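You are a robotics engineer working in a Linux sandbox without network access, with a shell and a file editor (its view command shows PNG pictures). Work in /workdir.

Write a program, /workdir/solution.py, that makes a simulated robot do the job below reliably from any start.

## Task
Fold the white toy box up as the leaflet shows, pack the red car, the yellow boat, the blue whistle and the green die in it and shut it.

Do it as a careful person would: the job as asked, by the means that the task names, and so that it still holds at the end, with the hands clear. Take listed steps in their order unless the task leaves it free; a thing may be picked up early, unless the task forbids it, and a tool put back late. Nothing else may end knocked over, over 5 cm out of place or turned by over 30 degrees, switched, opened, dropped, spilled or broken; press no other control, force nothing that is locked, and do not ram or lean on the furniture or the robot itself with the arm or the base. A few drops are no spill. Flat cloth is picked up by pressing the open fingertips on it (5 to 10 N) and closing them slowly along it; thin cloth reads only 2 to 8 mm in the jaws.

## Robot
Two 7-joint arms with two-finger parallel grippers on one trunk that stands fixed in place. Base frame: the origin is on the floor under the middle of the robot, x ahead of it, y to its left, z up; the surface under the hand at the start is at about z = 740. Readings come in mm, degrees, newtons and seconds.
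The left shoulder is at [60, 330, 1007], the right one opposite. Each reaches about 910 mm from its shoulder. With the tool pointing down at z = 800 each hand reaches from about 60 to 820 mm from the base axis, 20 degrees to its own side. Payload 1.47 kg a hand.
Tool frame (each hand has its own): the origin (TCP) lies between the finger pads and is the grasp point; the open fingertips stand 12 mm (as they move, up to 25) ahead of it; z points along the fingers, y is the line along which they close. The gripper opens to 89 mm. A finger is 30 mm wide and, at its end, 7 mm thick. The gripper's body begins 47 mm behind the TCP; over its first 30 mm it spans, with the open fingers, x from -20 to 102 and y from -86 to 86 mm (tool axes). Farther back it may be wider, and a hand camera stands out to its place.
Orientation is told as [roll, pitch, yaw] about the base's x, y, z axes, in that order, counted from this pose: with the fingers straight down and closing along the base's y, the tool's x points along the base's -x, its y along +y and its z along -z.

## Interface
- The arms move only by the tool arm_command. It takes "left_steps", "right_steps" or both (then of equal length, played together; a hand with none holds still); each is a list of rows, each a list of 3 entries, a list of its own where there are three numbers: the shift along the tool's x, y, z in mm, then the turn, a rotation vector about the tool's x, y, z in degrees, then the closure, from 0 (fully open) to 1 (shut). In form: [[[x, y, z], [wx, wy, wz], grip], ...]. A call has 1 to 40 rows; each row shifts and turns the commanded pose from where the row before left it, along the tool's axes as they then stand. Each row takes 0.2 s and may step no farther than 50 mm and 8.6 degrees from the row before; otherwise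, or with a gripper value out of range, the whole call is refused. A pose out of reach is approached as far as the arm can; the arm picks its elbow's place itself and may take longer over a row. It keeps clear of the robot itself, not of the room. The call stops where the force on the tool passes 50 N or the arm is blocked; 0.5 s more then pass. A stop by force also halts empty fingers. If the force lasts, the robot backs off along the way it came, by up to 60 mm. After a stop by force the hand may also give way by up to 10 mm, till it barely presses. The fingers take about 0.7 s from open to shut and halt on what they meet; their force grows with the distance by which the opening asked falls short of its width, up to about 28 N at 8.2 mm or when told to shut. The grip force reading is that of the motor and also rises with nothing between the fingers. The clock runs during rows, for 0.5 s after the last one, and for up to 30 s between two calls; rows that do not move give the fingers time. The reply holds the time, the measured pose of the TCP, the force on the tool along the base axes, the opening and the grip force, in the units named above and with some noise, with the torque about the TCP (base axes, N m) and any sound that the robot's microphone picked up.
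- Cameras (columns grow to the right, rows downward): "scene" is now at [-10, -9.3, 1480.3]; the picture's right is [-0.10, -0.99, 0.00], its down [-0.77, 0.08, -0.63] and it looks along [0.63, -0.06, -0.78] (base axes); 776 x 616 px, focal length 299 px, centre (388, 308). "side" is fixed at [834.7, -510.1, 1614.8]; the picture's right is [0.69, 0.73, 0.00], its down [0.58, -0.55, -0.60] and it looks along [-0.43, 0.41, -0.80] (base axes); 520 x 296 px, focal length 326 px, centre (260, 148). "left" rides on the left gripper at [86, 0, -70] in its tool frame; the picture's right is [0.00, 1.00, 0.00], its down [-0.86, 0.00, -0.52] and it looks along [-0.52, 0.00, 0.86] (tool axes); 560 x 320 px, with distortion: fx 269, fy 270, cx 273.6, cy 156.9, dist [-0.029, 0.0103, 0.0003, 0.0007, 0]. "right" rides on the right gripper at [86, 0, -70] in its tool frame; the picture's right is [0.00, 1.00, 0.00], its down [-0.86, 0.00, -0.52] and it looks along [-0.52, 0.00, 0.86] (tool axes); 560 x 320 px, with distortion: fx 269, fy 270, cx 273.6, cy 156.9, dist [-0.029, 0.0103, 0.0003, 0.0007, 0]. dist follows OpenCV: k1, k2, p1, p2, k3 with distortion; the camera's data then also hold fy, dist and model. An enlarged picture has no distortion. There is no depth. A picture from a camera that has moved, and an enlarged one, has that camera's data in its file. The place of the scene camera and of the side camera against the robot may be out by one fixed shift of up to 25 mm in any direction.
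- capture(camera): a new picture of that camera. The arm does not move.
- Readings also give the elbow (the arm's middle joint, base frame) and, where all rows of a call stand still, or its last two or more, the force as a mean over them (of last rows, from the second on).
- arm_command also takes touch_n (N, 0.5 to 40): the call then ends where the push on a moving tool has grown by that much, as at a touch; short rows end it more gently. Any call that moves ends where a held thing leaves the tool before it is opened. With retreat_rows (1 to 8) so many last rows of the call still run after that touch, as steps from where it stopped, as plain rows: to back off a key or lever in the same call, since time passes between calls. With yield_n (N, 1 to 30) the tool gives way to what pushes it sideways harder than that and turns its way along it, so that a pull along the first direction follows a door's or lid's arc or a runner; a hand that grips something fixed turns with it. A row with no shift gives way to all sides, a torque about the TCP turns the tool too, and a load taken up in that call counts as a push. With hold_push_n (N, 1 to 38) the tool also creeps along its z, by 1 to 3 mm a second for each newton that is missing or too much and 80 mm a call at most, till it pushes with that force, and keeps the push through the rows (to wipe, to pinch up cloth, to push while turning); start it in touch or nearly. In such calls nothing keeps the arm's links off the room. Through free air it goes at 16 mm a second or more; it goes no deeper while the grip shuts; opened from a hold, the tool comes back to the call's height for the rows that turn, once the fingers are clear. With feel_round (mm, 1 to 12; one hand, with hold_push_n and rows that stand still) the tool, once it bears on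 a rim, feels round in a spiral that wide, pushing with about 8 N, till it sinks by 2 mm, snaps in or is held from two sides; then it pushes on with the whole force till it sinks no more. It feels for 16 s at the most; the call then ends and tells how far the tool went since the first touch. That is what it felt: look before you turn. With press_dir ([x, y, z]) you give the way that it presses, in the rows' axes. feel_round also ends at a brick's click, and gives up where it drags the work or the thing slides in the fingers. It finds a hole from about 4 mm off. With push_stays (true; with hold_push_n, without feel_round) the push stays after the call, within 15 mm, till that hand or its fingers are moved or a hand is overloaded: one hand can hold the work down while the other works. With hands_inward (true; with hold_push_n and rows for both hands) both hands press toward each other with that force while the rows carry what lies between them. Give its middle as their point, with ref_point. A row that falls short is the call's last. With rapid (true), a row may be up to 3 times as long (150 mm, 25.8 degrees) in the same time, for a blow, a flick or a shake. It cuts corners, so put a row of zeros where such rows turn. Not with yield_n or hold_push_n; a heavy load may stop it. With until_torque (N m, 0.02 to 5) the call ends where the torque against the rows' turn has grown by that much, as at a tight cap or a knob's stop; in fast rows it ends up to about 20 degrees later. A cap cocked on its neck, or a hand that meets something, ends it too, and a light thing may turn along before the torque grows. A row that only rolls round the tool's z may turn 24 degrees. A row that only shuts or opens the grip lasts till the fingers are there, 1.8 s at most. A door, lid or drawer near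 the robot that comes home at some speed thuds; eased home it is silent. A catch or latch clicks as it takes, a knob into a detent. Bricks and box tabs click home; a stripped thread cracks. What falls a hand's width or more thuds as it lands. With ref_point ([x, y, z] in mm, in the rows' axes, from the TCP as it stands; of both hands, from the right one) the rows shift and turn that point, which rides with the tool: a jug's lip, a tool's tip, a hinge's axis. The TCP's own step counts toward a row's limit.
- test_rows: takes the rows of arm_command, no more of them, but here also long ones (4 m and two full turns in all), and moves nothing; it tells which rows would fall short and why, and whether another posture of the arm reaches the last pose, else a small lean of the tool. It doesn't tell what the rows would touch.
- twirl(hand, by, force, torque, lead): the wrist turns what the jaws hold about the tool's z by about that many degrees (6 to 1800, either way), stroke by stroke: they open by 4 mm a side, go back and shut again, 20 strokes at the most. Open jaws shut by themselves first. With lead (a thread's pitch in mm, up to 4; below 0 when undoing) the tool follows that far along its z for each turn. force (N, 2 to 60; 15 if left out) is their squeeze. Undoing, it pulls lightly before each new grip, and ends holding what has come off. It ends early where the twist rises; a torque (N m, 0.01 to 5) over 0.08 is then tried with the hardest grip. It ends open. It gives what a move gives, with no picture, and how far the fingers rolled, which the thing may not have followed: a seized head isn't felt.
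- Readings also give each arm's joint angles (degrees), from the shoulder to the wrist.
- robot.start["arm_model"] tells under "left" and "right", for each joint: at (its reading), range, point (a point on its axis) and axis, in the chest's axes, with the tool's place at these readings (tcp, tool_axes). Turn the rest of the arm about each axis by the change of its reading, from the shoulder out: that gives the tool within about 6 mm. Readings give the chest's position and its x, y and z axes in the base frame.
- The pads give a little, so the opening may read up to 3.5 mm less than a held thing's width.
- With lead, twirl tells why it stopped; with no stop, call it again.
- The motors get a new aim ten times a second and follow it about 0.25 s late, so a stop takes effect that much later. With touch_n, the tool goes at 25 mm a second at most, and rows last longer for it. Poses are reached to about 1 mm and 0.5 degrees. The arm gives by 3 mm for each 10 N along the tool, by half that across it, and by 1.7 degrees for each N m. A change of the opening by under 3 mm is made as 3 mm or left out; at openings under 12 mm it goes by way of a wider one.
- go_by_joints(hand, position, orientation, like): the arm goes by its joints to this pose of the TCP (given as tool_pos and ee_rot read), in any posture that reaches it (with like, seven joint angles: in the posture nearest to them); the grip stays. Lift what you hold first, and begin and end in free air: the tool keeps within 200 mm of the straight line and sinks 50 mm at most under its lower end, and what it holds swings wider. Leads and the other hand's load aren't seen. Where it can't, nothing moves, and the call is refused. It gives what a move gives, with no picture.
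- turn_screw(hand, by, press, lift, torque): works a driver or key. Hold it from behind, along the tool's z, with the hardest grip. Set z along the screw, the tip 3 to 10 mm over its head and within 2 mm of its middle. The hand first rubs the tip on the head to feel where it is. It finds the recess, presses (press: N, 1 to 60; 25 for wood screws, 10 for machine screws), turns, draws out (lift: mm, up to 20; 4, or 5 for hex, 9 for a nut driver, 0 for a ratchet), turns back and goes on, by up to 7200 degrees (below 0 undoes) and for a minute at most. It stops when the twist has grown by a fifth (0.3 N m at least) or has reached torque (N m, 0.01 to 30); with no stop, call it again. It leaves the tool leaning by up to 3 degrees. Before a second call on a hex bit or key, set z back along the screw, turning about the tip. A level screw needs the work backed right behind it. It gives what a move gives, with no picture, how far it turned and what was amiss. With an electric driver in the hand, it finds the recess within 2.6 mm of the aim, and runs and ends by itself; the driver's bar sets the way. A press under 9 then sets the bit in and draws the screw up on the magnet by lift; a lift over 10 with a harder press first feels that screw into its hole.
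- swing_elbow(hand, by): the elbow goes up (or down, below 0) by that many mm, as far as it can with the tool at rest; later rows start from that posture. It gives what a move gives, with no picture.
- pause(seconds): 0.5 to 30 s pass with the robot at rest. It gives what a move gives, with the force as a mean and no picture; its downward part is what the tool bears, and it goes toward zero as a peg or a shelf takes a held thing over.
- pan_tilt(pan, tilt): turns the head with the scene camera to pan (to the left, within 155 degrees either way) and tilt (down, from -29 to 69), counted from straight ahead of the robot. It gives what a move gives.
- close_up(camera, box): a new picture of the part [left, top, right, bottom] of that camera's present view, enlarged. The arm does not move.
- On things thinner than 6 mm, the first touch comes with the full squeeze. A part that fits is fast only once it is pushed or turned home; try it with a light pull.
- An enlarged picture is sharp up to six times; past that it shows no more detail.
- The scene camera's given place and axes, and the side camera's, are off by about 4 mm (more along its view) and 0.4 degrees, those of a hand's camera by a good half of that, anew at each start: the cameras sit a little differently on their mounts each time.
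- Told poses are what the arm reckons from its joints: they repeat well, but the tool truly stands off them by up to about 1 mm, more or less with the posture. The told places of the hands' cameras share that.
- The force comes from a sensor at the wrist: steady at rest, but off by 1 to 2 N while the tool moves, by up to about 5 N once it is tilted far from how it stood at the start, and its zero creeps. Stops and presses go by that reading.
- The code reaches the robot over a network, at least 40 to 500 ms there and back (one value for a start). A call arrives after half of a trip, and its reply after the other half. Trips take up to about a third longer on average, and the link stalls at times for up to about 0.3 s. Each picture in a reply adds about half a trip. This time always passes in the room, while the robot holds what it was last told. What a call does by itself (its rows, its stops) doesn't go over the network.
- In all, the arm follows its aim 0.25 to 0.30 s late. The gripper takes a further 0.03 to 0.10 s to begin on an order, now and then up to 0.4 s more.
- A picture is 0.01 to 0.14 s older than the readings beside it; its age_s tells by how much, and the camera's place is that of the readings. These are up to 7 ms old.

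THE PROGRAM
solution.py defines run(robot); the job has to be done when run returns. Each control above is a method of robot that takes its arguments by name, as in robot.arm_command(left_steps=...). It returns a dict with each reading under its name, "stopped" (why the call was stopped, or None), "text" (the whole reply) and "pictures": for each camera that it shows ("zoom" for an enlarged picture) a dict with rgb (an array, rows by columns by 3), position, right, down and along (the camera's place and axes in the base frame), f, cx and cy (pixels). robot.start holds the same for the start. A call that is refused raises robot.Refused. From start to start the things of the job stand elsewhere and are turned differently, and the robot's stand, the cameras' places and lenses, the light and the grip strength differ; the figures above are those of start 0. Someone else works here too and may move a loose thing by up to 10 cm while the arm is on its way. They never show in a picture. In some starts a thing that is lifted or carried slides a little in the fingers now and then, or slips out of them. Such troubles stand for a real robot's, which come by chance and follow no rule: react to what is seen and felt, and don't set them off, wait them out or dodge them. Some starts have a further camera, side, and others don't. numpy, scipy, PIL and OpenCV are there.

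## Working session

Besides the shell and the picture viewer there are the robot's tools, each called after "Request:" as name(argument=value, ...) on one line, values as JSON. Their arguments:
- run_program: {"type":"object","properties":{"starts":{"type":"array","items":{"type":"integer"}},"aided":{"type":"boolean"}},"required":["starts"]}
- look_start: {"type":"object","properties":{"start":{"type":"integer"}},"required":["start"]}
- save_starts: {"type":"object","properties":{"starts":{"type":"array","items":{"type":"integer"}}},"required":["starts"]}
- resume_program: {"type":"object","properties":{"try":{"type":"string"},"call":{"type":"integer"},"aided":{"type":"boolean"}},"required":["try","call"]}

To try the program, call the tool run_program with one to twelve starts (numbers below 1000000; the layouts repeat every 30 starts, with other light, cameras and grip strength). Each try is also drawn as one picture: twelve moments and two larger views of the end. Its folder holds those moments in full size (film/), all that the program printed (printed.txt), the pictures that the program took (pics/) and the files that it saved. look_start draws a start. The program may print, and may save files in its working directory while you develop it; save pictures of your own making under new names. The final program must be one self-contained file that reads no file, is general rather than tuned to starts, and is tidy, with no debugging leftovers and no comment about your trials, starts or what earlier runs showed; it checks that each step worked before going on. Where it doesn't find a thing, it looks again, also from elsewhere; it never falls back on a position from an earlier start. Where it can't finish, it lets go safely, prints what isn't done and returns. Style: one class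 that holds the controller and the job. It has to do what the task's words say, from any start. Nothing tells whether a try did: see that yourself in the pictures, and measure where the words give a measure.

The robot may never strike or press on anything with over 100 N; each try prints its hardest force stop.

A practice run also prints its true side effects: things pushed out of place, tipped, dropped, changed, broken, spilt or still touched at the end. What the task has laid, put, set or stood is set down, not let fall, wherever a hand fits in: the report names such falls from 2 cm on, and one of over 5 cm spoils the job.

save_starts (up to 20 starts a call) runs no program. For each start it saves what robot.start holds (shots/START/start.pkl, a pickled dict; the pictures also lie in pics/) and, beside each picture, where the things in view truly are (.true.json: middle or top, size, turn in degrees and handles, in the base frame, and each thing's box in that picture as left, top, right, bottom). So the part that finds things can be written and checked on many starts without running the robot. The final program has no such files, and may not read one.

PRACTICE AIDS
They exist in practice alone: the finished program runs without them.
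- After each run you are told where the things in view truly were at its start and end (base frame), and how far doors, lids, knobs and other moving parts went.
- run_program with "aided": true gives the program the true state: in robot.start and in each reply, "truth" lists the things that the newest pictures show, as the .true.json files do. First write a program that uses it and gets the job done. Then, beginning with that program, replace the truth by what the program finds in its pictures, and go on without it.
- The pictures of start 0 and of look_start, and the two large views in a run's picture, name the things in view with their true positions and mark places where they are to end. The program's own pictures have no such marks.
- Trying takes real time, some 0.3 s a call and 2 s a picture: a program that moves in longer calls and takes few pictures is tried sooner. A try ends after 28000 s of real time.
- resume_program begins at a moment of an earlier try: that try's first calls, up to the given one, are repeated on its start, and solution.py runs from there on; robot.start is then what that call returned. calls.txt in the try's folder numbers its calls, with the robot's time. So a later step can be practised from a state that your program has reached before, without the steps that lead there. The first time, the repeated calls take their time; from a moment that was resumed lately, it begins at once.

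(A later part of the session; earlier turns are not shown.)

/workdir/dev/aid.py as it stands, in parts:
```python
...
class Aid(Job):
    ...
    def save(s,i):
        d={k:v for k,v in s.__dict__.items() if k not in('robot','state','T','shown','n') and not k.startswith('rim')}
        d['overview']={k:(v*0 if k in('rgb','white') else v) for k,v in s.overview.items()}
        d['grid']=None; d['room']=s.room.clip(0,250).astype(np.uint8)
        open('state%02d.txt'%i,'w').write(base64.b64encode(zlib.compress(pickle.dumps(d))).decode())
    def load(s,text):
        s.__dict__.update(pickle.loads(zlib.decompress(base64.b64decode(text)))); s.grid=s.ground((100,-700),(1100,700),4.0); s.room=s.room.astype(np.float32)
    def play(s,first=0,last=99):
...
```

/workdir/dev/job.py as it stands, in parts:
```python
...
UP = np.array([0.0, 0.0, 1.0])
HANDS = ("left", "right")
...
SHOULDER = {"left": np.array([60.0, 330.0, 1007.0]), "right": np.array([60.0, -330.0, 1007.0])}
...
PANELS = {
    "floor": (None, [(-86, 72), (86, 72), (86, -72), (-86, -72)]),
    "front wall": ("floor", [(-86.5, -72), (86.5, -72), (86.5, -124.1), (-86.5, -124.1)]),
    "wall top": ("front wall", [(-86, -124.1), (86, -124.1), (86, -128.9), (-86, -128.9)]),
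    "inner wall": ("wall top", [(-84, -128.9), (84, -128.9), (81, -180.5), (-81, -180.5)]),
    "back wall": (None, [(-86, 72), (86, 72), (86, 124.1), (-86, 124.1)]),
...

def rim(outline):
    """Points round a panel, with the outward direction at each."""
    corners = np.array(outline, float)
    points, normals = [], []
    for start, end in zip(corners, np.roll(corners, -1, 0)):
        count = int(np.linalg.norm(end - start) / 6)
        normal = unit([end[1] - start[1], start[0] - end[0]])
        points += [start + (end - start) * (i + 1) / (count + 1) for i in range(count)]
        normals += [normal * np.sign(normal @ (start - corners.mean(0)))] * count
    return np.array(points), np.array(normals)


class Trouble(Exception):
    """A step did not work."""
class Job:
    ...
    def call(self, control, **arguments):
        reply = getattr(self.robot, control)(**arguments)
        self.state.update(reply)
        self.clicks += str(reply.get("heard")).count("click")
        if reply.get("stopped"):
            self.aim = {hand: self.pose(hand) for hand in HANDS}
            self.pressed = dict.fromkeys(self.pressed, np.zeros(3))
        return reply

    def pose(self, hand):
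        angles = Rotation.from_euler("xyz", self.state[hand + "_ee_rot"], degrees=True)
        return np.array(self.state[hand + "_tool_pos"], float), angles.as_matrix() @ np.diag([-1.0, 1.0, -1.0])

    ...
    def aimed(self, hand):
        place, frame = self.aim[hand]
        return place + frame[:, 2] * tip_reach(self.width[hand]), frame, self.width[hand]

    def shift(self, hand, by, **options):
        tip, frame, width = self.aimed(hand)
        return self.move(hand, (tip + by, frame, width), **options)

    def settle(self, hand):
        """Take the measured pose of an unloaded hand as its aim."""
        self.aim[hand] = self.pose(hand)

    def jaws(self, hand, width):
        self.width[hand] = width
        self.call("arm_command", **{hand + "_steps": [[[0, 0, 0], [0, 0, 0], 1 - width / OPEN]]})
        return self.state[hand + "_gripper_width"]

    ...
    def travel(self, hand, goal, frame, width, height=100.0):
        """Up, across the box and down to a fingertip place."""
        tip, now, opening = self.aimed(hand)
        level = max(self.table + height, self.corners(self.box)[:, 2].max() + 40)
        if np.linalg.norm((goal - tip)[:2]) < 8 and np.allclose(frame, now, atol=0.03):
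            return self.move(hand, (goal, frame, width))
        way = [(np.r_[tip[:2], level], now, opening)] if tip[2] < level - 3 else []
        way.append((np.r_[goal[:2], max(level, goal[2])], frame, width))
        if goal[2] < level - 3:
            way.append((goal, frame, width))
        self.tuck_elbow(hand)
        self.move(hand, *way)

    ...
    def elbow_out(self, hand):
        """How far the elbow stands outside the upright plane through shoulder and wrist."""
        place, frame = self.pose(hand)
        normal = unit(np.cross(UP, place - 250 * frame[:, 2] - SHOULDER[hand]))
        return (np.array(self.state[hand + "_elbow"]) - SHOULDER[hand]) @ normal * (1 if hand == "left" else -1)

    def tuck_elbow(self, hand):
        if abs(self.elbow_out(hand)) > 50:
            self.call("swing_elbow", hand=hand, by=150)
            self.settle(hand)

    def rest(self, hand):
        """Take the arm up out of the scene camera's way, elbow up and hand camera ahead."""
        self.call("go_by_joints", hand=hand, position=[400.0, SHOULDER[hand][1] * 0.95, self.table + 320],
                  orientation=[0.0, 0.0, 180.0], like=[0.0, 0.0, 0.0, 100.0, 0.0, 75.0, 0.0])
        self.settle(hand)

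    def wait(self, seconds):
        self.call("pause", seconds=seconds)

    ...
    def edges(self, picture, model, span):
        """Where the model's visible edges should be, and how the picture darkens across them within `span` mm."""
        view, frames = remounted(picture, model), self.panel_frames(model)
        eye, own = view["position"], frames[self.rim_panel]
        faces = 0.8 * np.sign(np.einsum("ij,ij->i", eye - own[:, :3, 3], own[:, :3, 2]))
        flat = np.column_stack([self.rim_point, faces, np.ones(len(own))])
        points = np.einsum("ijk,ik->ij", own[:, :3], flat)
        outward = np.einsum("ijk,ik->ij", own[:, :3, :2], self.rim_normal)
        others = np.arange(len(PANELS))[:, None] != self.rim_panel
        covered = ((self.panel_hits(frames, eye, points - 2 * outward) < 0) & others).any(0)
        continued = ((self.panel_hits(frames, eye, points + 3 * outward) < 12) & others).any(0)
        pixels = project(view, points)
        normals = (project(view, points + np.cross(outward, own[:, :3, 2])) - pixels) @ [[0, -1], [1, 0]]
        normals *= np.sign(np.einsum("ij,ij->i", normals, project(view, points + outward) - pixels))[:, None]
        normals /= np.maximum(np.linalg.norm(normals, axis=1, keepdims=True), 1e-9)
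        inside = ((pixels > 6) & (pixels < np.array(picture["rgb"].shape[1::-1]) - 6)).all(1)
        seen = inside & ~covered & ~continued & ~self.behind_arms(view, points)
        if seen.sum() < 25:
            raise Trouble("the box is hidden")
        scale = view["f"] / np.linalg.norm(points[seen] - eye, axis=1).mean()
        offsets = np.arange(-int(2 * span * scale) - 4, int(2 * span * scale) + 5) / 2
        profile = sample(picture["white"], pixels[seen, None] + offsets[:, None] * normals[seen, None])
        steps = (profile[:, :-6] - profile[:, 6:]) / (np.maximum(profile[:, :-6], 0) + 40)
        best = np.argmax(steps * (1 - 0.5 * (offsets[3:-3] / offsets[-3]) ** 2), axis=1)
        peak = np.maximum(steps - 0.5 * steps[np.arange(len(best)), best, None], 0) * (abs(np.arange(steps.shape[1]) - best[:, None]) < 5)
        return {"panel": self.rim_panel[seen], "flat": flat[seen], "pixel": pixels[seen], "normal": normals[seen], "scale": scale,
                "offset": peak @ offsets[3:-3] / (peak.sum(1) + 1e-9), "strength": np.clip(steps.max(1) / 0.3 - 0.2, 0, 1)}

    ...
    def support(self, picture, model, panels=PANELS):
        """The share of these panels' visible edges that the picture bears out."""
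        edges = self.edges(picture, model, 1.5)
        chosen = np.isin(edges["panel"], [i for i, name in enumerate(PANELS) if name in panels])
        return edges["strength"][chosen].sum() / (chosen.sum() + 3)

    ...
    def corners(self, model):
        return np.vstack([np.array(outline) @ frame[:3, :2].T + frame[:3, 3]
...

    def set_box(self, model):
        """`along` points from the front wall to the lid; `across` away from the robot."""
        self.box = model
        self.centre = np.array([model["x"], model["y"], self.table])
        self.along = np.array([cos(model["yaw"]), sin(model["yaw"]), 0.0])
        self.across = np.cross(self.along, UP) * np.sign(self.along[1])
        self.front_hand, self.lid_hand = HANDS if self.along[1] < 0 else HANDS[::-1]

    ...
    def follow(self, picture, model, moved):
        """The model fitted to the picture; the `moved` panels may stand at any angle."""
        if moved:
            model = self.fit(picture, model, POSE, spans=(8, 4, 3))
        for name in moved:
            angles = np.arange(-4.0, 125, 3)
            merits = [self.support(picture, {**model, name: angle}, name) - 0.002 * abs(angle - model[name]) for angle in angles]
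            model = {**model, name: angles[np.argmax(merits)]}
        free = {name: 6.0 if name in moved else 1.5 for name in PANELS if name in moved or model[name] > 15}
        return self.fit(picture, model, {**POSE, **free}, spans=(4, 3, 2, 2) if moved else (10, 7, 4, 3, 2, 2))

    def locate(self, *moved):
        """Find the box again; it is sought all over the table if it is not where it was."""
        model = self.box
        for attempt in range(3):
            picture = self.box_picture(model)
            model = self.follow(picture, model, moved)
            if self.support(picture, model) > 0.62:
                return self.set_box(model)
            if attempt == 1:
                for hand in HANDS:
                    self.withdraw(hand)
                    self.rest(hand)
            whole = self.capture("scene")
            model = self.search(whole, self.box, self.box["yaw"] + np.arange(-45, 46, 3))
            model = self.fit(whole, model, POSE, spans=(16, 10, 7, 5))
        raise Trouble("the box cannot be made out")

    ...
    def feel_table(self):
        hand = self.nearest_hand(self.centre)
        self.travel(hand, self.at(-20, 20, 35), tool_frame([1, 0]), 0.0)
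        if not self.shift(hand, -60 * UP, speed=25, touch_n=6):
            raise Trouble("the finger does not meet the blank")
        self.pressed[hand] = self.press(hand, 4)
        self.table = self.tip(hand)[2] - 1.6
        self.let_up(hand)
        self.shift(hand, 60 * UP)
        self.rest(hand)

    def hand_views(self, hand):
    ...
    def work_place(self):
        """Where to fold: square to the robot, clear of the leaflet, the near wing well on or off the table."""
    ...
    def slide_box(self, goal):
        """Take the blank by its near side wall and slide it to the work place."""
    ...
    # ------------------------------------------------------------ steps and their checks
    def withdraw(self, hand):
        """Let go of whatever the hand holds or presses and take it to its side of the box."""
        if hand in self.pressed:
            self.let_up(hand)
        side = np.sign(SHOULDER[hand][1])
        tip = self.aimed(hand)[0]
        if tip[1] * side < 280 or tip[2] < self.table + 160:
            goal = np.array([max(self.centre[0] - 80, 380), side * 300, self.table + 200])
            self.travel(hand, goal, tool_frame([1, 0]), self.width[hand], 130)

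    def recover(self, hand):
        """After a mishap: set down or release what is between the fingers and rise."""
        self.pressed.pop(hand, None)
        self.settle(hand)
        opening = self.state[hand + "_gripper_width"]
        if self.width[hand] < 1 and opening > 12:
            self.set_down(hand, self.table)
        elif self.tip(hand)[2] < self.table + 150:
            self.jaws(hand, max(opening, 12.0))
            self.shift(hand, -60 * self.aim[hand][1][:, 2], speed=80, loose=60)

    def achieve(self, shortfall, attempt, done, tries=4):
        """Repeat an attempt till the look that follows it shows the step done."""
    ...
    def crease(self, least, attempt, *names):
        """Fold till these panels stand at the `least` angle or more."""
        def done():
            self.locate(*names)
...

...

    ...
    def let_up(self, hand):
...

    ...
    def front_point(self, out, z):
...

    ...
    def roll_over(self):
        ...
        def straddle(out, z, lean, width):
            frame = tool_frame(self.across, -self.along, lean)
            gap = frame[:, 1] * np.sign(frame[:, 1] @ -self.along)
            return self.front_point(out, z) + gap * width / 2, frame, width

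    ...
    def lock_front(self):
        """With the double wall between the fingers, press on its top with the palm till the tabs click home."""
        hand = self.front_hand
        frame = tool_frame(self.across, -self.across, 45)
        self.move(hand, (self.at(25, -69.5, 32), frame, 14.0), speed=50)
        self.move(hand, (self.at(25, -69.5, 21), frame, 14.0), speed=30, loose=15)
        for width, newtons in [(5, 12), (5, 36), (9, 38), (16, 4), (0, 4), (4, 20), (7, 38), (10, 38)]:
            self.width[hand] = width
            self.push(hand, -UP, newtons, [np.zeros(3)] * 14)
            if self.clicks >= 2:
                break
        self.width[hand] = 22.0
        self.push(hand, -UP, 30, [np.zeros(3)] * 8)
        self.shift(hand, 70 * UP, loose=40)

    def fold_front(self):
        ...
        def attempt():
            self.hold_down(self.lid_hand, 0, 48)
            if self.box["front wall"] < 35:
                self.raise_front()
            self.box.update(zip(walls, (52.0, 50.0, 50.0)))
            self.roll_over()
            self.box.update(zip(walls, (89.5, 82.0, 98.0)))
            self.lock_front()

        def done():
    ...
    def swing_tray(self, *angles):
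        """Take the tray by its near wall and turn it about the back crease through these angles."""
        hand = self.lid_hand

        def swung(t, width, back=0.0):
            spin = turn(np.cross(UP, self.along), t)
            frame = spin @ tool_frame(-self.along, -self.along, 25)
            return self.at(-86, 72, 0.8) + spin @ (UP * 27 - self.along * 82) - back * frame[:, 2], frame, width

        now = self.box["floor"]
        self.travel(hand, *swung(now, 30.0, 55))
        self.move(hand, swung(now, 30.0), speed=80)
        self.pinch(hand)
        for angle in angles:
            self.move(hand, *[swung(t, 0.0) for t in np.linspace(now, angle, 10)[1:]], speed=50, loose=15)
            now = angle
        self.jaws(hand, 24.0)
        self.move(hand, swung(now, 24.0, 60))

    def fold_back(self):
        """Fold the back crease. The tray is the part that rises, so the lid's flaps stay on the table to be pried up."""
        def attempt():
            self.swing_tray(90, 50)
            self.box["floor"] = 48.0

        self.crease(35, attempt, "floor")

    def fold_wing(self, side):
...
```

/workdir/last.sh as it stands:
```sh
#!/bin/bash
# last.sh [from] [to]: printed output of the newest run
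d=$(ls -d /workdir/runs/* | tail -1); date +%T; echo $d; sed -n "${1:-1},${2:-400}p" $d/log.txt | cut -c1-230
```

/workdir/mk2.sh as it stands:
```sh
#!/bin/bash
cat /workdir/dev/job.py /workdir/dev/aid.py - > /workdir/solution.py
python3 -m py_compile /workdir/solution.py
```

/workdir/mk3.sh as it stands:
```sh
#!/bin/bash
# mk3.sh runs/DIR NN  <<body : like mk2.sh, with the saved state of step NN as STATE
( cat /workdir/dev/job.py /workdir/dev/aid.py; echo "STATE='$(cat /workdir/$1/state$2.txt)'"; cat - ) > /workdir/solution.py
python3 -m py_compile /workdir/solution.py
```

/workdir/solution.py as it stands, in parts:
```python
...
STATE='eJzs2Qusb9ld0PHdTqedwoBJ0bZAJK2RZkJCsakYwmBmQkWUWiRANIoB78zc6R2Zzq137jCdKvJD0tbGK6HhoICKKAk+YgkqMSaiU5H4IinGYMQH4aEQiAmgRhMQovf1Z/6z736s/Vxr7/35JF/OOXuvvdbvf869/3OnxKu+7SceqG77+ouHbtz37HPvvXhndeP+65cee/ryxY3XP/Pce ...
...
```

```bash
cd /workdir && python3 - <<'EOF'
import re
p='dev/job.py'; s=open(p).read()
def rep(a,b,n=1):
    global s
    assert s.count(a)>=1,a
    if n==1: assert s.count(a)==1,(a,s.count(a))
    s=s.replace(a,b)
rep('''        reply = getattr(self.robot, control)(**arguments)
''','''        try:
            reply = getattr(self.robot, control)(**arguments)
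        except self.robot.Refused as refusal:
            raise Trouble("%s was refused: %s" % (control, refusal))
''')
rep('''        level = max(self.table + height, self.corners(self.box)[:, 2].max() + 40)
''','''        level = max(self.table + height, self.box_top() + 40)
''')
rep('''    def rest(self, hand):
        """Take the arm up out of the scene camera's way, elbow up and hand camera ahead."""
        self.call("go_by_joints", hand=hand, position=[400.0, SHOULDER[hand][1] * 0.95, self.table + 320],
                  orientation=[0.0, 0.0, 180.0], like=[0.0, 0.0, 0.0, 100.0, 0.0, 75.0, 0.0])
        self.settle(hand)
''','''    def withdraw(self, hand):
        """Stop pressing, rise and park the arm out of the scene camera's way, elbow up and hand camera ahead."""
        if hand in self.pressed:
            self.let_up(hand)
        park = [400.0, SHOULDER[hand][1] * 0.95, self.table + 300]
        if np.linalg.norm(self.pose(hand)[0] - park) < 10:
            return
        rise = self.box_top() + 75 - self.aimed(hand)[0][2]
        if rise > 0:
            self.shift(hand, rise * UP, loose=100)
        self.call("go_by_joints", hand=hand, position=park, orientation=[0.0, 0.0, 180.0], like=[0.0, 0.0, 0.0, 100.0, 0.0, 75.0, 0.0])
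        self.settle(hand)
''')
rep('''    def set_box(self, model):''','''    def box_top(self):
        return max(self.corners(self.box)[:, 2].max(), self.table + 55)

    def set_box(self, model):''')
rep('''                    self.withdraw(hand)
                    self.rest(hand)
''','''                    self.withdraw(hand)
''')
rep('''        self.let_up(hand)
        self.shift(hand, 60 * UP)
        self.rest(hand)
''','''        self.withdraw(hand)
''')
s=s.replace('self.rest(hand)','self.withdraw(hand)')
i=s.index('''    def withdraw(self, hand):
        """Let go of whatever'''); j=s.index('    def recover(self, hand):')
s=s[:i]+s[j:]
rep('''            return self.front_point(out, z) + gap * width / 2, frame, width''','''            return self.front_point(out, z) + 20 * self.across + gap * width / 2, frame, width''')
rep('''        self.shift(hand, 70 * UP, loose=40)
''','''        self.shift(hand, 50 * UP, loose=40)
''')
open(p,'w').write(s)
EOF
grep -n "rest(" dev/job.py; ./mk3.sh runs/052_start4 05 <<'EOF'
def body(j):
    j.load(STATE)
    for h in HANDS: j.settle(h)
    j.width[j.front_hand]=22.; j.pressed={}; j.clicks=2
    j.box.update(zip(("front wall", "wall top", "inner wall"), (89.5, 88.0, 92.0)))
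    j.set_box({**j.box,'x':506.})
    for h in HANDS: j.withdraw(h)
    j.locate(); j.slide_box(j.work_place()); j.save(6)
    j.play(6,10)
EOF
```

```text
(no output)
```

Request:
resume_program(try="054_start4", call=220, aided=true)

```text
start 4: the program ran to its end; ended at 522 s after 47 calls; force stops 0; side effects: none; picture: runs/055_start4/film.png
truly, at the start (base frame, mm): white toy box middle [528.0, -16.0, 741.0], turned -5.0 degrees; red car middle [402.0, 342.0, 749.0], turned -80.0 degrees; white toy box inside top [528.0, -15.0, 742.0], turned -5.0 degrees; yellow boat middle [594.0, -256.0, 750.0], turned -21.0 degrees; blue whistle middle [733.0, -248.0, 748.0], turned 135.0 degrees; green die middle [527.0, 325.0, 750.0], turned -95.0 degrees; white toy box right front ear middle [630.0, -125.0, 741.0], turned to -0.0 degrees (shut 90.0, open 0.0); white toy box inner wall middle [513.0, -170.0, 741.0], turned to -0.0 degrees (shut 90.0, open 0.0); white toy box wall top middle [516.0, -142.0, 741.0], turned to -0.0 degrees (shut 90.0, open 0.0); white toy box front wall middle [519.0, -114.0, 741.0], turned to -0.0 degrees (shut 90.0, open 0.0); white toy box left lid wing middle [443.0, 189.0, 741.0], turned to 0.0 degrees (shut 90.0, open 0.0); white toy box lid flap middle [553.0, 266.0, 741.0], turned to 0.0 degrees (shut 90.0, open 0.0); white toy box lid middle [545.0, 176.0, 741.0], turned to 0.0 degrees (shut 90.0, open 0.0); white toy box right side middle [639.0, -26.0, 741.0], turned to -0.0 degrees (shut 90.0, open 0.0); white toy box left front ear middle [407.0, -104.0, 741.0], turned to -0.0 degrees (shut 90.0, open 0.0); white toy box left back ear middle [425.0, 91.0, 741.0], turned to 0.0 degrees (shut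 90.0, open 0.0)
truly, at the end (base frame, mm): white toy box middle [480.0, -51.0, 741.0], turned 0.0 degrees; red car middle [402.0, 342.0, 749.0], turned -80.0 degrees; white toy box inside top [480.0, -49.0, 742.0], turned 0.0 degrees; yellow boat middle [616.0, -308.0, 750.0], turned 92.0 degrees; blue whistle middle [733.0, -248.0, 748.0], turned 135.0 degrees; green die middle [520.0, 388.0, 750.0], turned 180.0 degrees; white toy box lid flap middle [482.0, 212.0, 763.0], turned to 87.4 degrees (shut 90.0, open 0.0); white toy box wall top middle [480.0, -121.0, 793.0], turned to 89.0 degrees (shut 90.0, open 0.0); white toy box left front ear middle [424.0, -120.0, 766.0], turned to 89.6 degrees (shut 90.0, open 0.0); white toy box front wall middle [480.0, -123.0, 767.0], turned to 89.5 degrees (shut 90.0, open 0.0); white toy box left lid wing middle [379.0, 146.0, 741.0], turned to 0.5 degrees (shut 90.0, open 0.0); white axle pin middle [503.0, -490.0, 759.0], turned 0.0 degrees; white toy box inner wall middle [480.0, -118.0, 767.0], turned to 90.2 degrees (shut 90.0, open 0.0); white toy box lid middle [481.0, 142.0, 741.0], turned to 0.0 degrees (shut 90.0, open 0.0); white toy box right front ear middle [537.0, -121.0, 767.0], turned to 89.6 degrees (shut 90.0, open 0.0); white axle pin middle [551.0, -490.0, 759.0], turned 180.0 degrees
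truly, parts that move: white toy box right front ear turns from 90 (shut) to 0 (open) degrees: -0 at the start, -0 to 92.5 on the way, 89.6 at the end; white toy box inner wall turns from 90 (shut) to 0 (open) degrees: -0 at the start, -0 to 127.6 on the way, 90.2 at the end; white toy box wall top turns from 90 (shut) to 0 (open) degrees: -0 at the start, -0.5 to 90 on the way, 89 at the end; white toy box front wall turns from 90 (shut) to 0 (open) degrees: -0 at the start, -0 to 90.9 on the way, 89.5 at the end; white toy box left lid wing turns from 90 (shut) to 0 (open) degrees: 0 at the start, 0 to 0.5 on the way, 0.5 at the end; white toy box lid flap turns from 90 (shut) to 0 (open) degrees: 0 at the start, 0 to 147.6 on the way, 87.4 at the end; white toy box lid turns from 90 (shut) to 0 (open) degrees: 0 at the start, 0 to 0.2 on the way, 0 at the end; white toy box right side turns from 90 (shut) to 0 (open) degrees: -0 at the start, -0 to 89.3 on the way, 89.2 at the end

ANGLES Rs=89.2 Ls=91.4 fw=89.5 top=89.0 in=90.2 bw=-0.0 lid=0.0 flap=87.4 Lw=0.5 Rw=0.5 Lfe=89.6 Rfe=89.6 Lbe=88.4 Rbe=89.9
```

```bash
cd /workdir && ./last.sh | cut -c1-170
```

```text
13:01:17
/workdir/runs/055_start4
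1 432s go_by_joints l[-109.7  363.3  276.8] w0.0 e331 L[1 0 0] R[ 0 -1  0] top=89 in=90 fw=90 Lfe=90 Rfe=90 Ls=89 Rs=89 Lbe=88 Rbe=90 box[506 -49 741] 0/0  
2 433s r[ -2.  -70.1 132.6] w21.6 e322 L[0 0 0] R[ 0 -1  0]    
3 436s go_by_joints r[-102.5 -263.9  275.9] w21.6 e331 L[0 0 0] R[0 0 0]    
  SEE 4 scene 0.74 [507.5 -48.8  90.6] err[1.5 0.2 0.6] fw=90 top=88 in=92 ns=84 nfe=90 nbe=89 fs=81 ffe=92 fbe=91
  SEE 5 scene 0.75 [507.5 -48.9  90.6] err[1.5 0.1 0.6] fw=90 top=88 in=92 ns=85 nfe=90 nbe=89 fs=82 ffe=92 fbe=90
6 442s r[-85.1   0.   21.4] w36.4 e284 L[1 0 0] R[0 0 0]    
7 443s r[-84.5   0.   21.9] w2.3 e284 L[0 0 0] R[0 0 2] Ls=92 box[509 -48 742] 1/0  
8 445s r[-112.9    0.    22.4] w2.3 e285 L[0 0 0] R[0 0 2]  box[480 -50 742] 0/1  
9 447s r[-113.1    0.4   21.4] w36.0 e284 L[0 0 0] R[0 0 0]  box[480 -51 741] 0/0  
10 449s r[-85.6   0.4 132.1] w36.0 e296 L[1 0 0] R[0 0 0]    
11 452s go_by_joints r[ -80.  -263.3  276.9] w36.0 e334 L[0 0 0] R[0 0 0]    
  SEE 12 scene 0.75 [481.6 -50.4  90. ] err[ 1.6  0.6 -0. ] fw=90 top=88 in=92 ns=85 nfe=90 nbe=89 fs=83 ffe=92 fbe=90
STEP 6 at call 12: fold up the back wall and lid
  SEE 13 scene 0.63 [481.6 -50.5  89.9]  tilt=89 fw=90 top=88 in=92 ns=86 nfe=90 nbe=89 fs=83 ffe=92 fbe=90
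STEP 7 at call 13: fold the lid's flap
  SEE 14 scene 0.62 [481.5 -50.6  90. ]  tilt=89 fw=90 top=88 in=92 ns=86 nfe=90 nbe=89 fs=83 ffe=92 fbe=90
15 461s r[  0.9 163.5   6.9] w0.0 e224 L[0 0 0] R[-1  0  0]    
16 463s r[  1.1 163.3   1.9] w0.0 e226 L[0 0 0] R[-5 -4 33]  box[480 -50 741] 0/0  
17 463s close_up L[0 0 0] R[-5 -4 33]  box[481 -50 741] 0/0  [('3.50 times; it has an f, cx and cy of it', '')]
  SEE 17 scene 0.71 [481.9 -50.3  90. ]  tilt=89 fw=90 top=88 in=92 ns=87 nfe=90 nbe=89 fs=83 ffe=92 fbe=90
18 468s l[ -1.2 323.4   2.1] w0.0 e333 L[1 0 0] R[-5 -4 33]    
19 469s l[ -0.7 323.8   0.1] w0.0 e333 L[0 0 3] R[-5 -4 33]    
20 471s l[ -0.9 320.9   0. ] w0.0 e331 L[-1 12  5] R[-5 -4 33]    
21 472s l[ -0.9 320.9   0.1] w0.0 e331 L[ 1 12  0] R[-5 -4 33]    
22 473s l[ -0.6 320.8   3.2] w0.0 e331 L[ 1 12  0] R[-5 -5 33] flap=4   
23 475s l[ -0.7 319.2  12.5] w0.0 e330 L[ 1 11  1] R[-5 -4 33] flap=16   
24 476s l[ -0.7 315.3  21.9] w0.0 e329 L[ 0 10  2] R[-5 -4 33] flap=29   
25 478s l[ -0.5 309.5  31. ] w0.0 e327 L[0 7 4] R[-5 -4 33] flap=43   
26 480s l[ -0.5 260.6  37.1] w0.0 e318 L[0 1 1] R[-6 -5 33] flap=115   
27 482s l[ -0.5 315.2  26.8] w0.0 e328 L[1 0 0] R[-5 -5 33] flap=60   
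28 485s l[  0.3 250.7  18.3] w0.0 e314 L[0 0 2] R[-5 -4 33] flap=148   
29 493s pause L[1 0 1] R[-5 -4 32]    
30 496s l[ -0.7 323.6  15.6] w0.0 e329 L[1 0 0] R[-5 -4 33] flap=87   
31 498s l[ -0.5 322.5 220.9] w0.0 e319 L[ 1  0 -1] R[-4 -3 32]    
32 500s go_by_joints l[-81.8 364.  276.2] w0.0 e332 L[1 0 0] R[-5 -4 33]    
33 502s r[  0.4 163.   21.7] w0.0 e227 L[1 0 0] R[-1  0  0]  box[480 -51 741] 0/0  
34 504s r[ -0.2 161.9 220.3] w0.0 e262 L[1 0 0] R[-1  0 -1]    
35 506s go_by_joints r[ -82.2 -263.6  276.3] w0.0 e335 L[1 0 0] R[0 0 0]    
  SEE 36 scene 0.62 [481.7 -50.7  89.9]  tilt=89 fw=90 top=88 in=92 flap=87 ns=88 nfe=90 nbe=89 fs=83 ffe=92 fbe=90
  SEE 38 scene 0.58 [481.  -51.3  89.7]  tilt=89 fw=90 top=88 in=92 flap=87 ns=88 nfe=90 nbe=89 fs=83 ffe=92 fbe=90
  SEE 40 scene 0.62 [481.6 -51.   89.8]  tilt=89 fw=90 top=88 in=92 flap=87 ns=88 nfe=90 nbe=89 fs=83 ffe=92 fbe=90
STEP 8 at call 40: fold the near wing
  SEE 41 scene 0.58 [481.4 -51.1  89.7]  tilt=89 fw=90 top=88 in=92 flap=87 ns=89 nfe=90 nbe=89 fs=82 ffe=92 fbe=90
  SEE 43 scene 0.58 [481.4 -51.1  89.7]  tilt=89 fw=90 top=88 in=92 flap=87 ns=89 nfe=90 nbe=89 fs=82 ffe=92 fbe=90
  SEE 45 scene 0.58 [481.5 -51.1  89.7]  tilt=89 fw=90 top=88 in=92 flap=87 ns=89 nfe=90 nbe=89 fs=82 ffe=92 fbe=90
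 in SIDES],
                                                    ~~~~~~~~~~~~~~^^^^^^
  File "solution.py", line 1071, in fold_wing
    self.crease(84, attempt, name)
    ~~~~~~~~~~~^^^^^^^^^^^^^^^^^^^
  File "solution.py", line 817, in crease
    self.achieve("the %s will not stay up" % " or ".join(names), attempt, done)
    ~~~~~~~~~~~~^^^^^^^^^^^^^^^^^^^^^^^^^^^^^^^^^^^^^^^^^^^^^^^^^^^^^^^^^^^^^^^
  File "solution.py", line 798, in achieve
    if done():
       ~~~~^^
  File "solution.py", line 814, in done
    self.locate(*names)
    ~~~~~~~~~~~^^^^^^^^
  File "solution.py", line 500, in locate
    raise Trouble("the box cannot be made out")
<run_path>.Trouble: the box cannot be made out

ANGLES Rs=89.2 Ls=91.4 fw=89.5 top=89.0 in=90.2 bw=-0.0 lid=0.0 flap=87.4 Lw=0.5 Rw=0.5 Lfe=89.6 Rfe=89.6 Lbe=88.4 Rbe=89.9
```

```bash
cd /workdir && ls runs/055_start4 | head -30; ls runs/055_start4/pics | head; python3 -c "
import cv2
im=cv2.imread('runs/055_start4/fit012.jpg'); print(im.shape); cv2.imwrite('dev/a.png',cv2.resize(im,None,fx=1.6,fy=1.6,interpolation=cv2.INTER_CUBIC))"
```

```text
calls.txt
film
film.png
fit004.jpg
fit005.jpg
fit012.jpg
fit013.jpg
fit014.jpg
fit017.jpg
fit036.jpg
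fit038.jpg
fit040.jpg
fit041.jpg
fit043.jpg
fit045.jpg
log.txt
pics
printed.txt
solution.py
state06.txt
state07.txt
state08.txt
266_zoom.json
266_zoom.png
268_zoom.json
268_zoom.png
275_zoom.json
275_zoom.png
276_zoom.json
276_zoom.png
277_zoom.json
277_zoom.png
(616, 776, 3)
```

View /workdir/dev/a.png

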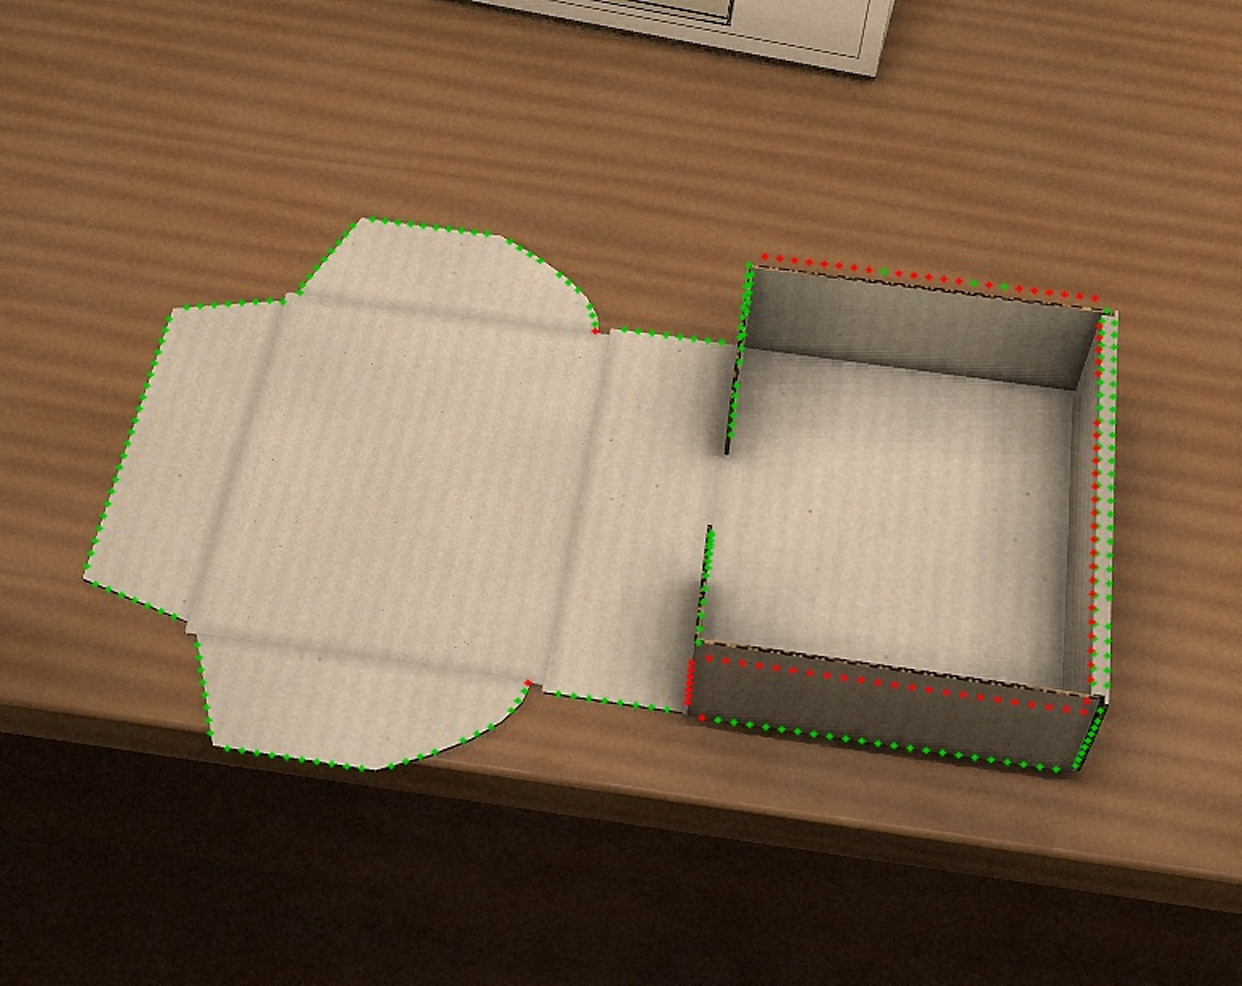

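```bash
cd /workdir && python3 - <<'EOF'
p='dev/job.py'; s=open(p).read()
def rep(a,b):
    global s
    assert s.count(a)==1,(a,s.count(a))
    s=s.replace(a,b)
rep('''def rim(outline):''','''def family(name):
    """A panel and all that hang on it."""
    return [name] + [panel for child, (parent, _) in PANELS.items() if parent == name for panel in family(child)]


def rim(outline):''')
rep('''self.support(picture, {**model, name: angle}, name)''','''self.support(picture, {**model, name: angle}, family(name))''')
rep('''        steps = (profile[:, :-6] - profile[:, 6:]) / (np.maximum(profile[:, :-6], 0) + 40)
''','''        steps = (profile[:, :-6] - profile[:, 6:]) / (np.maximum(profile[:, :-6], profile[:, 6:]).clip(0) + 40)
        steps = np.where(points[seen, 2:] > self.table + 12, np.maximum(steps, -0.8 * steps), steps)
''')
rep('''            self.box.update(zip(walls, (89.5, 82.0, 98.0)))
            self.lock_front()
''','''            self.box.update(dict.fromkeys(family("floor")[1:], 89.5))
            self.lock_front()
''')
open(p,'w').write(s)
EOF
./mk3.sh runs/055_start4 06 <<'EOF'
def body(j):
    j.load(STATE)
    for h in HANDS: j.settle(h)
    j.box.update(dict.fromkeys(family("floor")[1:], 89.5))
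    j.play(6,10)
EOF
```

```text
(no output)
```

Request:
resume_program(try="055_start4", call=232, aided=true)

```text
start 4: the program ran to its end; ended at 484 s after 17 calls; force stops 0; side effects: none; picture: runs/056_start4/film.png
truly, at the start (base frame, mm): white toy box middle [528.0, -16.0, 741.0], turned -5.0 degrees; red car middle [402.0, 342.0, 749.0], turned -80.0 degrees; white toy box inside top [528.0, -15.0, 742.0], turned -5.0 degrees; yellow boat middle [594.0, -256.0, 750.0], turned -21.0 degrees; blue whistle middle [733.0, -248.0, 748.0], turned 135.0 degrees; green die middle [527.0, 325.0, 750.0], turned -95.0 degrees; white toy box right front ear middle [630.0, -125.0, 741.0], turned to -0.0 degrees (shut 90.0, open 0.0); white toy box inner wall middle [513.0, -170.0, 741.0], turned to -0.0 degrees (shut 90.0, open 0.0); white toy box wall top middle [516.0, -142.0, 741.0], turned to -0.0 degrees (shut 90.0, open 0.0); white toy box front wall middle [519.0, -114.0, 741.0], turned to -0.0 degrees (shut 90.0, open 0.0); white toy box left lid wing middle [443.0, 189.0, 741.0], turned to 0.0 degrees (shut 90.0, open 0.0); white toy box lid flap middle [553.0, 266.0, 741.0], turned to 0.0 degrees (shut 90.0, open 0.0); white toy box lid middle [545.0, 176.0, 741.0], turned to 0.0 degrees (shut 90.0, open 0.0); white toy box right side middle [639.0, -26.0, 741.0], turned to -0.0 degrees (shut 90.0, open 0.0); white toy box left front ear middle [407.0, -104.0, 741.0], turned to -0.0 degrees (shut 90.0, open 0.0); white toy box left back ear middle [425.0, 91.0, 741.0], turned to 0.0 degrees (shut 90.0, open 0.0)
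truly, at the end (base frame, mm): white toy box middle [482.0, -50.0, 741.0], turned 1.0 degrees; red car middle [402.0, 342.0, 749.0], turned -80.0 degrees; white toy box inside top [482.0, -48.0, 742.0], turned 1.0 degrees; yellow boat middle [616.0, -308.0, 750.0], turned 92.0 degrees; blue whistle middle [733.0, -248.0, 748.0], turned 135.0 degrees; green die middle [520.0, 388.0, 750.0], turned 180.0 degrees; white toy box lid flap middle [479.0, 208.0, 841.0], turned to 0.0 degrees (shut 90.0, open 0.0); white toy box left lid wing middle [377.0, 130.0, 800.0], turned to 1.0 degrees (shut 90.0, open 0.0); white toy box lid middle [480.0, 129.0, 798.0], turned to -0.5 degrees (shut 90.0, open 0.0); white toy box wall top middle [483.0, -120.0, 793.0], turned to 89.1 degrees (shut 90.0, open 0.0); white toy box front wall middle [483.0, -122.0, 767.0], turned to 89.5 degrees (shut 90.0, open 0.0); white axle pin middle [503.0, -490.0, 759.0], turned 0.0 degrees; white toy box inner wall middle [483.0, -117.0, 767.0], turned to 90.1 degrees (shut 90.0, open 0.0); white toy box right lid wing middle [582.0, 133.0, 800.0], turned to 0.4 degrees (shut 90.0, open 0.0); white axle pin middle [551.0, -490.0, 759.0], turned 180.0 degrees; yellow felt plug middle [422.0, -545.0, 753.0], turned -90.0 degrees
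truly, parts that move: white toy box right front ear turns from 90 (shut) to 0 (open) degrees: -0 at the start, -0 to -0 on the way, -0 at the end; white toy box inner wall turns from 90 (shut) to 0 (open) degrees: -0 at the start, -0 to 90.1 on the way, 90.1 at the end; white toy box wall top turns from 90 (shut) to 0 (open) degrees: -0 at the start, -0 to 89.2 on the way, 89.1 at the end; white toy box front wall turns from 90 (shut) to 0 (open) degrees: -0 at the start, -0 to 89.5 on the way, 89.5 at the end; white toy box left lid wing turns from 90 (shut) to 0 (open) degrees: 0 at the start, 0 to 1 on the way, 1 at the end; white toy box lid flap turns from 90 (shut) to 0 (open) degrees: 0 at the start, 0 to 0 on the way, 0 at the end; white toy box lid turns from 90 (shut) to 0 (open) degrees: 0 at the start, -0.7 to 1.3 on the way, -0.5 at the end; white toy box right side turns from 90 (shut) to 0 (open) degrees: -0 at the start, -0 to 89.3 on the way, 89.3 at the end

ANGLES Rs=89.3 Ls=91.1 fw=89.5 top=89.1 in=90.1 bw=28.6 lid=-0.5 flap=0.0 Lw=1.0 Rw=0.4 Lbe=88.3 Rbe=88.9
```

```bash
cd /workdir && ./last.sh | cut -c1-150
```

```text
13:04:05
/workdir/runs/056_start4
STEP 6 at call 0: fold up the back wall and lid
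1 452s close_up L[0 0 0] R[0 0 0] top=89 fw=90 in=90 Ls=92 box[481 -50 741] 0/0  [('3.63 times; it has an f, cx and cy of it', '')]
  SEE 1 scene 0.95 [482.1 -50.2  90. ] err[ 1.1 -0.2  0. ] fw=89 top=90 in=90 ns=93 nfe=90 nbe=89 fs=90 ffe=90 fbe=90
2 458s l[-85.8 -33.2  78.7] w28.3 e172 L[-1  0  0] R[0 0 0] Lbe=88 Rs=89 Rbe=90   
3 460s l[-85.2 -10.3  29.4] w28.3 e178 L[-1  0  0] R[-1  0  0]    
4 461s l[-85.3 -10.4  29.6] w2.0 e178 L[-1  1  0] R[0 0 0]  box[482 -50 742] 0/1  
5 466s l[-85.9  99.   84.5] w2.0 e419 L[ 3 -1  1] R[0 0 0] Lw=1 lid=1 Lbe=90 bw=88 box[482  22 814] 2/90  
6 468s l[-86.   40.5  82.6] w2.0 e312 L[ 2 -1  0] R[0 0 0] lid=-0 bw=50 Rbe=89 box[482 -24 797] 1/50  
7 469s l[-86.1  40.5  82.2] w24.1 e312 L[ 2 -1 -1] R[0 0 0] Lbe=88 bw=27 box[482 -49 750] 1/7  
8 471s l[-85.3  65.7 136.8] w24.1 e276 L[2 0 0] R[0 0 0] bw=29 box[482 -50 741] 1/0  
9 472s l[-85.8  66.5 220.1] w24.1 e259 L[2 0 0] R[0 0 0]    
10 475s go_by_joints l[-81.9 364.2 275.8] w24.1 e330 L[0 0 0] R[0 0 0]    
  SEE 11 scene 0.55 [482.  -49.2  89.2] err[ 0.   0.8 -1.8] tilt=2 fw=89 top=90 in=90 ns=92 nfe=90 nbe=89 fs=91 ffe=90 fbe=90
  SEE 13 scene 0.19 [430.5  13.3  48. ]  tilt=49 fw=89 top=90 in=90 ns=93 nfe=90 nbe=89 fs=90 ffe=90 fbe=90
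  SEE 15 scene 0.19 [431.1   9.7  48.5]  tilt=47 fw=89 top=90 in=90 ns=93 nfe=90 nbe=89 fs=90 ffe=90 fbe=90
.save(i+1)
                                                             ~~~~^^
  File "solution.py", line 1068, in fold_back
    self.crease(35, attempt, "floor")
    ~~~~~~~~~~~^^^^^^^^^^^^^^^^^^^^^^
  File "solution.py", line 823, in crease
    self.achieve("the %s will not stay up" % " or ".join(names), attempt, done)
    ~~~~~~~~~~~~^^^^^^^^^^^^^^^^^^^^^^^^^^^^^^^^^^^^^^^^^^^^^^^^^^^^^^^^^^^^^^^
  File "solution.py", line 804, in achieve
    if done():
       ~~~~^^
  File "solution.py", line 820, in done
    self.locate(*names)
    ~~~~~~~~~~~^^^^^^^^
  File "solution.py", line 506, in locate
    raise Trouble("the box cannot be made out")
<run_path>.Trouble: the box cannot be made out

ANGLES Rs=89.3 Ls=91.1 fw=89.5 top=89.1 in=90.1 bw=28.6 lid=-0.5 flap=0.0 Lw=1.0 Rw=0.4 Lbe=88.3 Rbe=88.9
```

```bash
cd /workdir && python3 - <<'EOF'
p='dev/job.py'; s=open(p).read()
def rep(a,b):
    global s
    assert s.count(a)==1,(a,s.count(a))
    s=s.replace(a,b)
rep('''            now = angle
        self.jaws(hand, 24.0)''','''            now = angle
            self.tuck_elbow(hand)
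            if angle >= 90:
                self.wait(12)
        self.jaws(hand, 24.0)''')
rep('''            self.swing_tray(90, 50)
            self.box["floor"] = 48.0

        self.crease(35, attempt, "floor")
''','''            self.swing_tray(65, 91, 44)
            self.box.update({"floor": 44.0, "back wall": 0.0})

        def done():
            self.locate("floor", "back wall")
            return self.box["floor"] > 30 and self.box["back wall"] < 4

        self.achieve("the back crease does not stay folded", attempt, done)
''')
rep('''        if abs(self.elbow_out(hand)) > 50:
            self.call("swing_elbow", hand=hand, by=150)
            self.settle(hand)
''','''        if self.elbow_out(hand) > 30:
            self.call("swing_elbow", hand=hand, by=150)
''')
open(p,'w').write(s)
EOF
./mk3.sh runs/055_start4 06 <<'EOF'
def body(j):
    j.load(STATE)
    for h in HANDS: j.settle(h)
    j.box.update(dict.fromkeys(family("floor")[1:], 89.5))
    j.play(6,10)
EOF
```

```text
(no output)
```

Request:
resume_program(try="055_start4", call=232, aided=true)

```text
start 4: the program ran to its end; ended at 676 s after 95 calls; force stops 0; side effects: none; picture: runs/057_start4/film.png
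truly, at the start (base frame, mm): white toy box middle [528.0, -16.0, 741.0], turned -5.0 degrees; red car middle [402.0, 342.0, 749.0], turned -80.0 degrees; white toy box inside top [528.0, -15.0, 742.0], turned -5.0 degrees; yellow boat middle [594.0, -256.0, 750.0], turned -21.0 degrees; blue whistle middle [733.0, -248.0, 748.0], turned 135.0 degrees; green die middle [527.0, 325.0, 750.0], turned -95.0 degrees; white toy box right front ear middle [630.0, -125.0, 741.0], turned to -0.0 degrees (shut 90.0, open 0.0); white toy box inner wall middle [513.0, -170.0, 741.0], turned to -0.0 degrees (shut 90.0, open 0.0); white toy box wall top middle [516.0, -142.0, 741.0], turned to -0.0 degrees (shut 90.0, open 0.0); white toy box front wall middle [519.0, -114.0, 741.0], turned to -0.0 degrees (shut 90.0, open 0.0); white toy box left lid wing middle [443.0, 189.0, 741.0], turned to 0.0 degrees (shut 90.0, open 0.0); white toy box lid flap middle [553.0, 266.0, 741.0], turned to 0.0 degrees (shut 90.0, open 0.0); white toy box lid middle [545.0, 176.0, 741.0], turned to 0.0 degrees (shut 90.0, open 0.0); white toy box right side middle [639.0, -26.0, 741.0], turned to -0.0 degrees (shut 90.0, open 0.0); white toy box left front ear middle [407.0, -104.0, 741.0], turned to -0.0 degrees (shut 90.0, open 0.0); white toy box left back ear middle [425.0, 91.0, 741.0], turned to 0.0 degrees (shut 90.0, open 0.0)
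truly, at the end (base frame, mm): white toy box middle [481.0, -50.0, 741.0], turned 1.0 degrees; red car middle [402.0, 342.0, 749.0], turned -80.0 degrees; white toy box inside top [481.0, -49.0, 742.0], turned 1.0 degrees; yellow boat middle [616.0, -308.0, 750.0], turned 92.0 degrees; blue whistle middle [733.0, -248.0, 748.0], turned 135.0 degrees; green die middle [520.0, 388.0, 750.0], turned 180.0 degrees; white toy box lid flap middle [479.0, 164.0, 868.0], turned to 88.6 degrees (shut 90.0, open 0.0); white toy box left lid wing middle [397.0, 111.0, 829.0], turned to 89.2 degrees (shut 90.0, open 0.0); white toy box lid middle [479.0, 120.0, 811.0], turned to -0.6 degrees (shut 90.0, open 0.0); white toy box wall top middle [482.0, -121.0, 793.0], turned to 88.7 degrees (shut 90.0, open 0.0); white toy box right lid wing middle [563.0, 112.0, 829.0], turned to 86.6 degrees (shut 90.0, open 0.0); white toy box front wall middle [482.0, -123.0, 767.0], turned to 89.5 degrees (shut 90.0, open 0.0); white toy box inner wall middle [482.0, -118.0, 767.0], turned to 90.5 degrees (shut 90.0, open 0.0); white axle pin middle [503.0, -490.0, 759.0], turned 0.0 degrees; white axle pin middle [551.0, -490.0, 759.0], turned 180.0 degrees; yellow felt plug middle [422.0, -545.0, 753.0], turned -90.0 degrees
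truly, parts that move: white toy box right front ear turns from 90 (shut) to 0 (open) degrees: -0 at the start, -0 to -0 on the way, -0 at the end; white toy box inner wall turns from 90 (shut) to 0 (open) degrees: -0 at the start, -0 to 90.5 on the way, 90.5 at the end; white toy box wall top turns from 90 (shut) to 0 (open) degrees: -0 at the start, -0 to 89.1 on the way, 88.7 at the end; white toy box front wall turns from 90 (shut) to 0 (open) degrees: -0 at the start, -0 to 89.5 on the way, 89.5 at the end; white toy box left lid wing turns from 90 (shut) to 0 (open) degrees: 0 at the start, -0.1 to 150.8 on the way, 89.2 at the end; white toy box lid flap turns from 90 (shut) to 0 (open) degrees: 0 at the start, 0 to 149.4 on the way, 88.6 at the end; white toy box lid turns from 90 (shut) to 0 (open) degrees: 0 at the start, -0.6 to 1.3 on the way, -0.6 at the end; white toy box right side turns from 90 (shut) to 0 (open) degrees: -0 at the start, -0 to 89.3 on the way, 89.2 at the end
END at call 95
ANGLES Rs=89.2 Ls=90.3 fw=89.5 top=88.7 in=90.5 bw=35.6 lid=-0.6 flap=88.6 Lw=89.2 Rw=86.6 Lbe=88.1 Rbe=86.2
```

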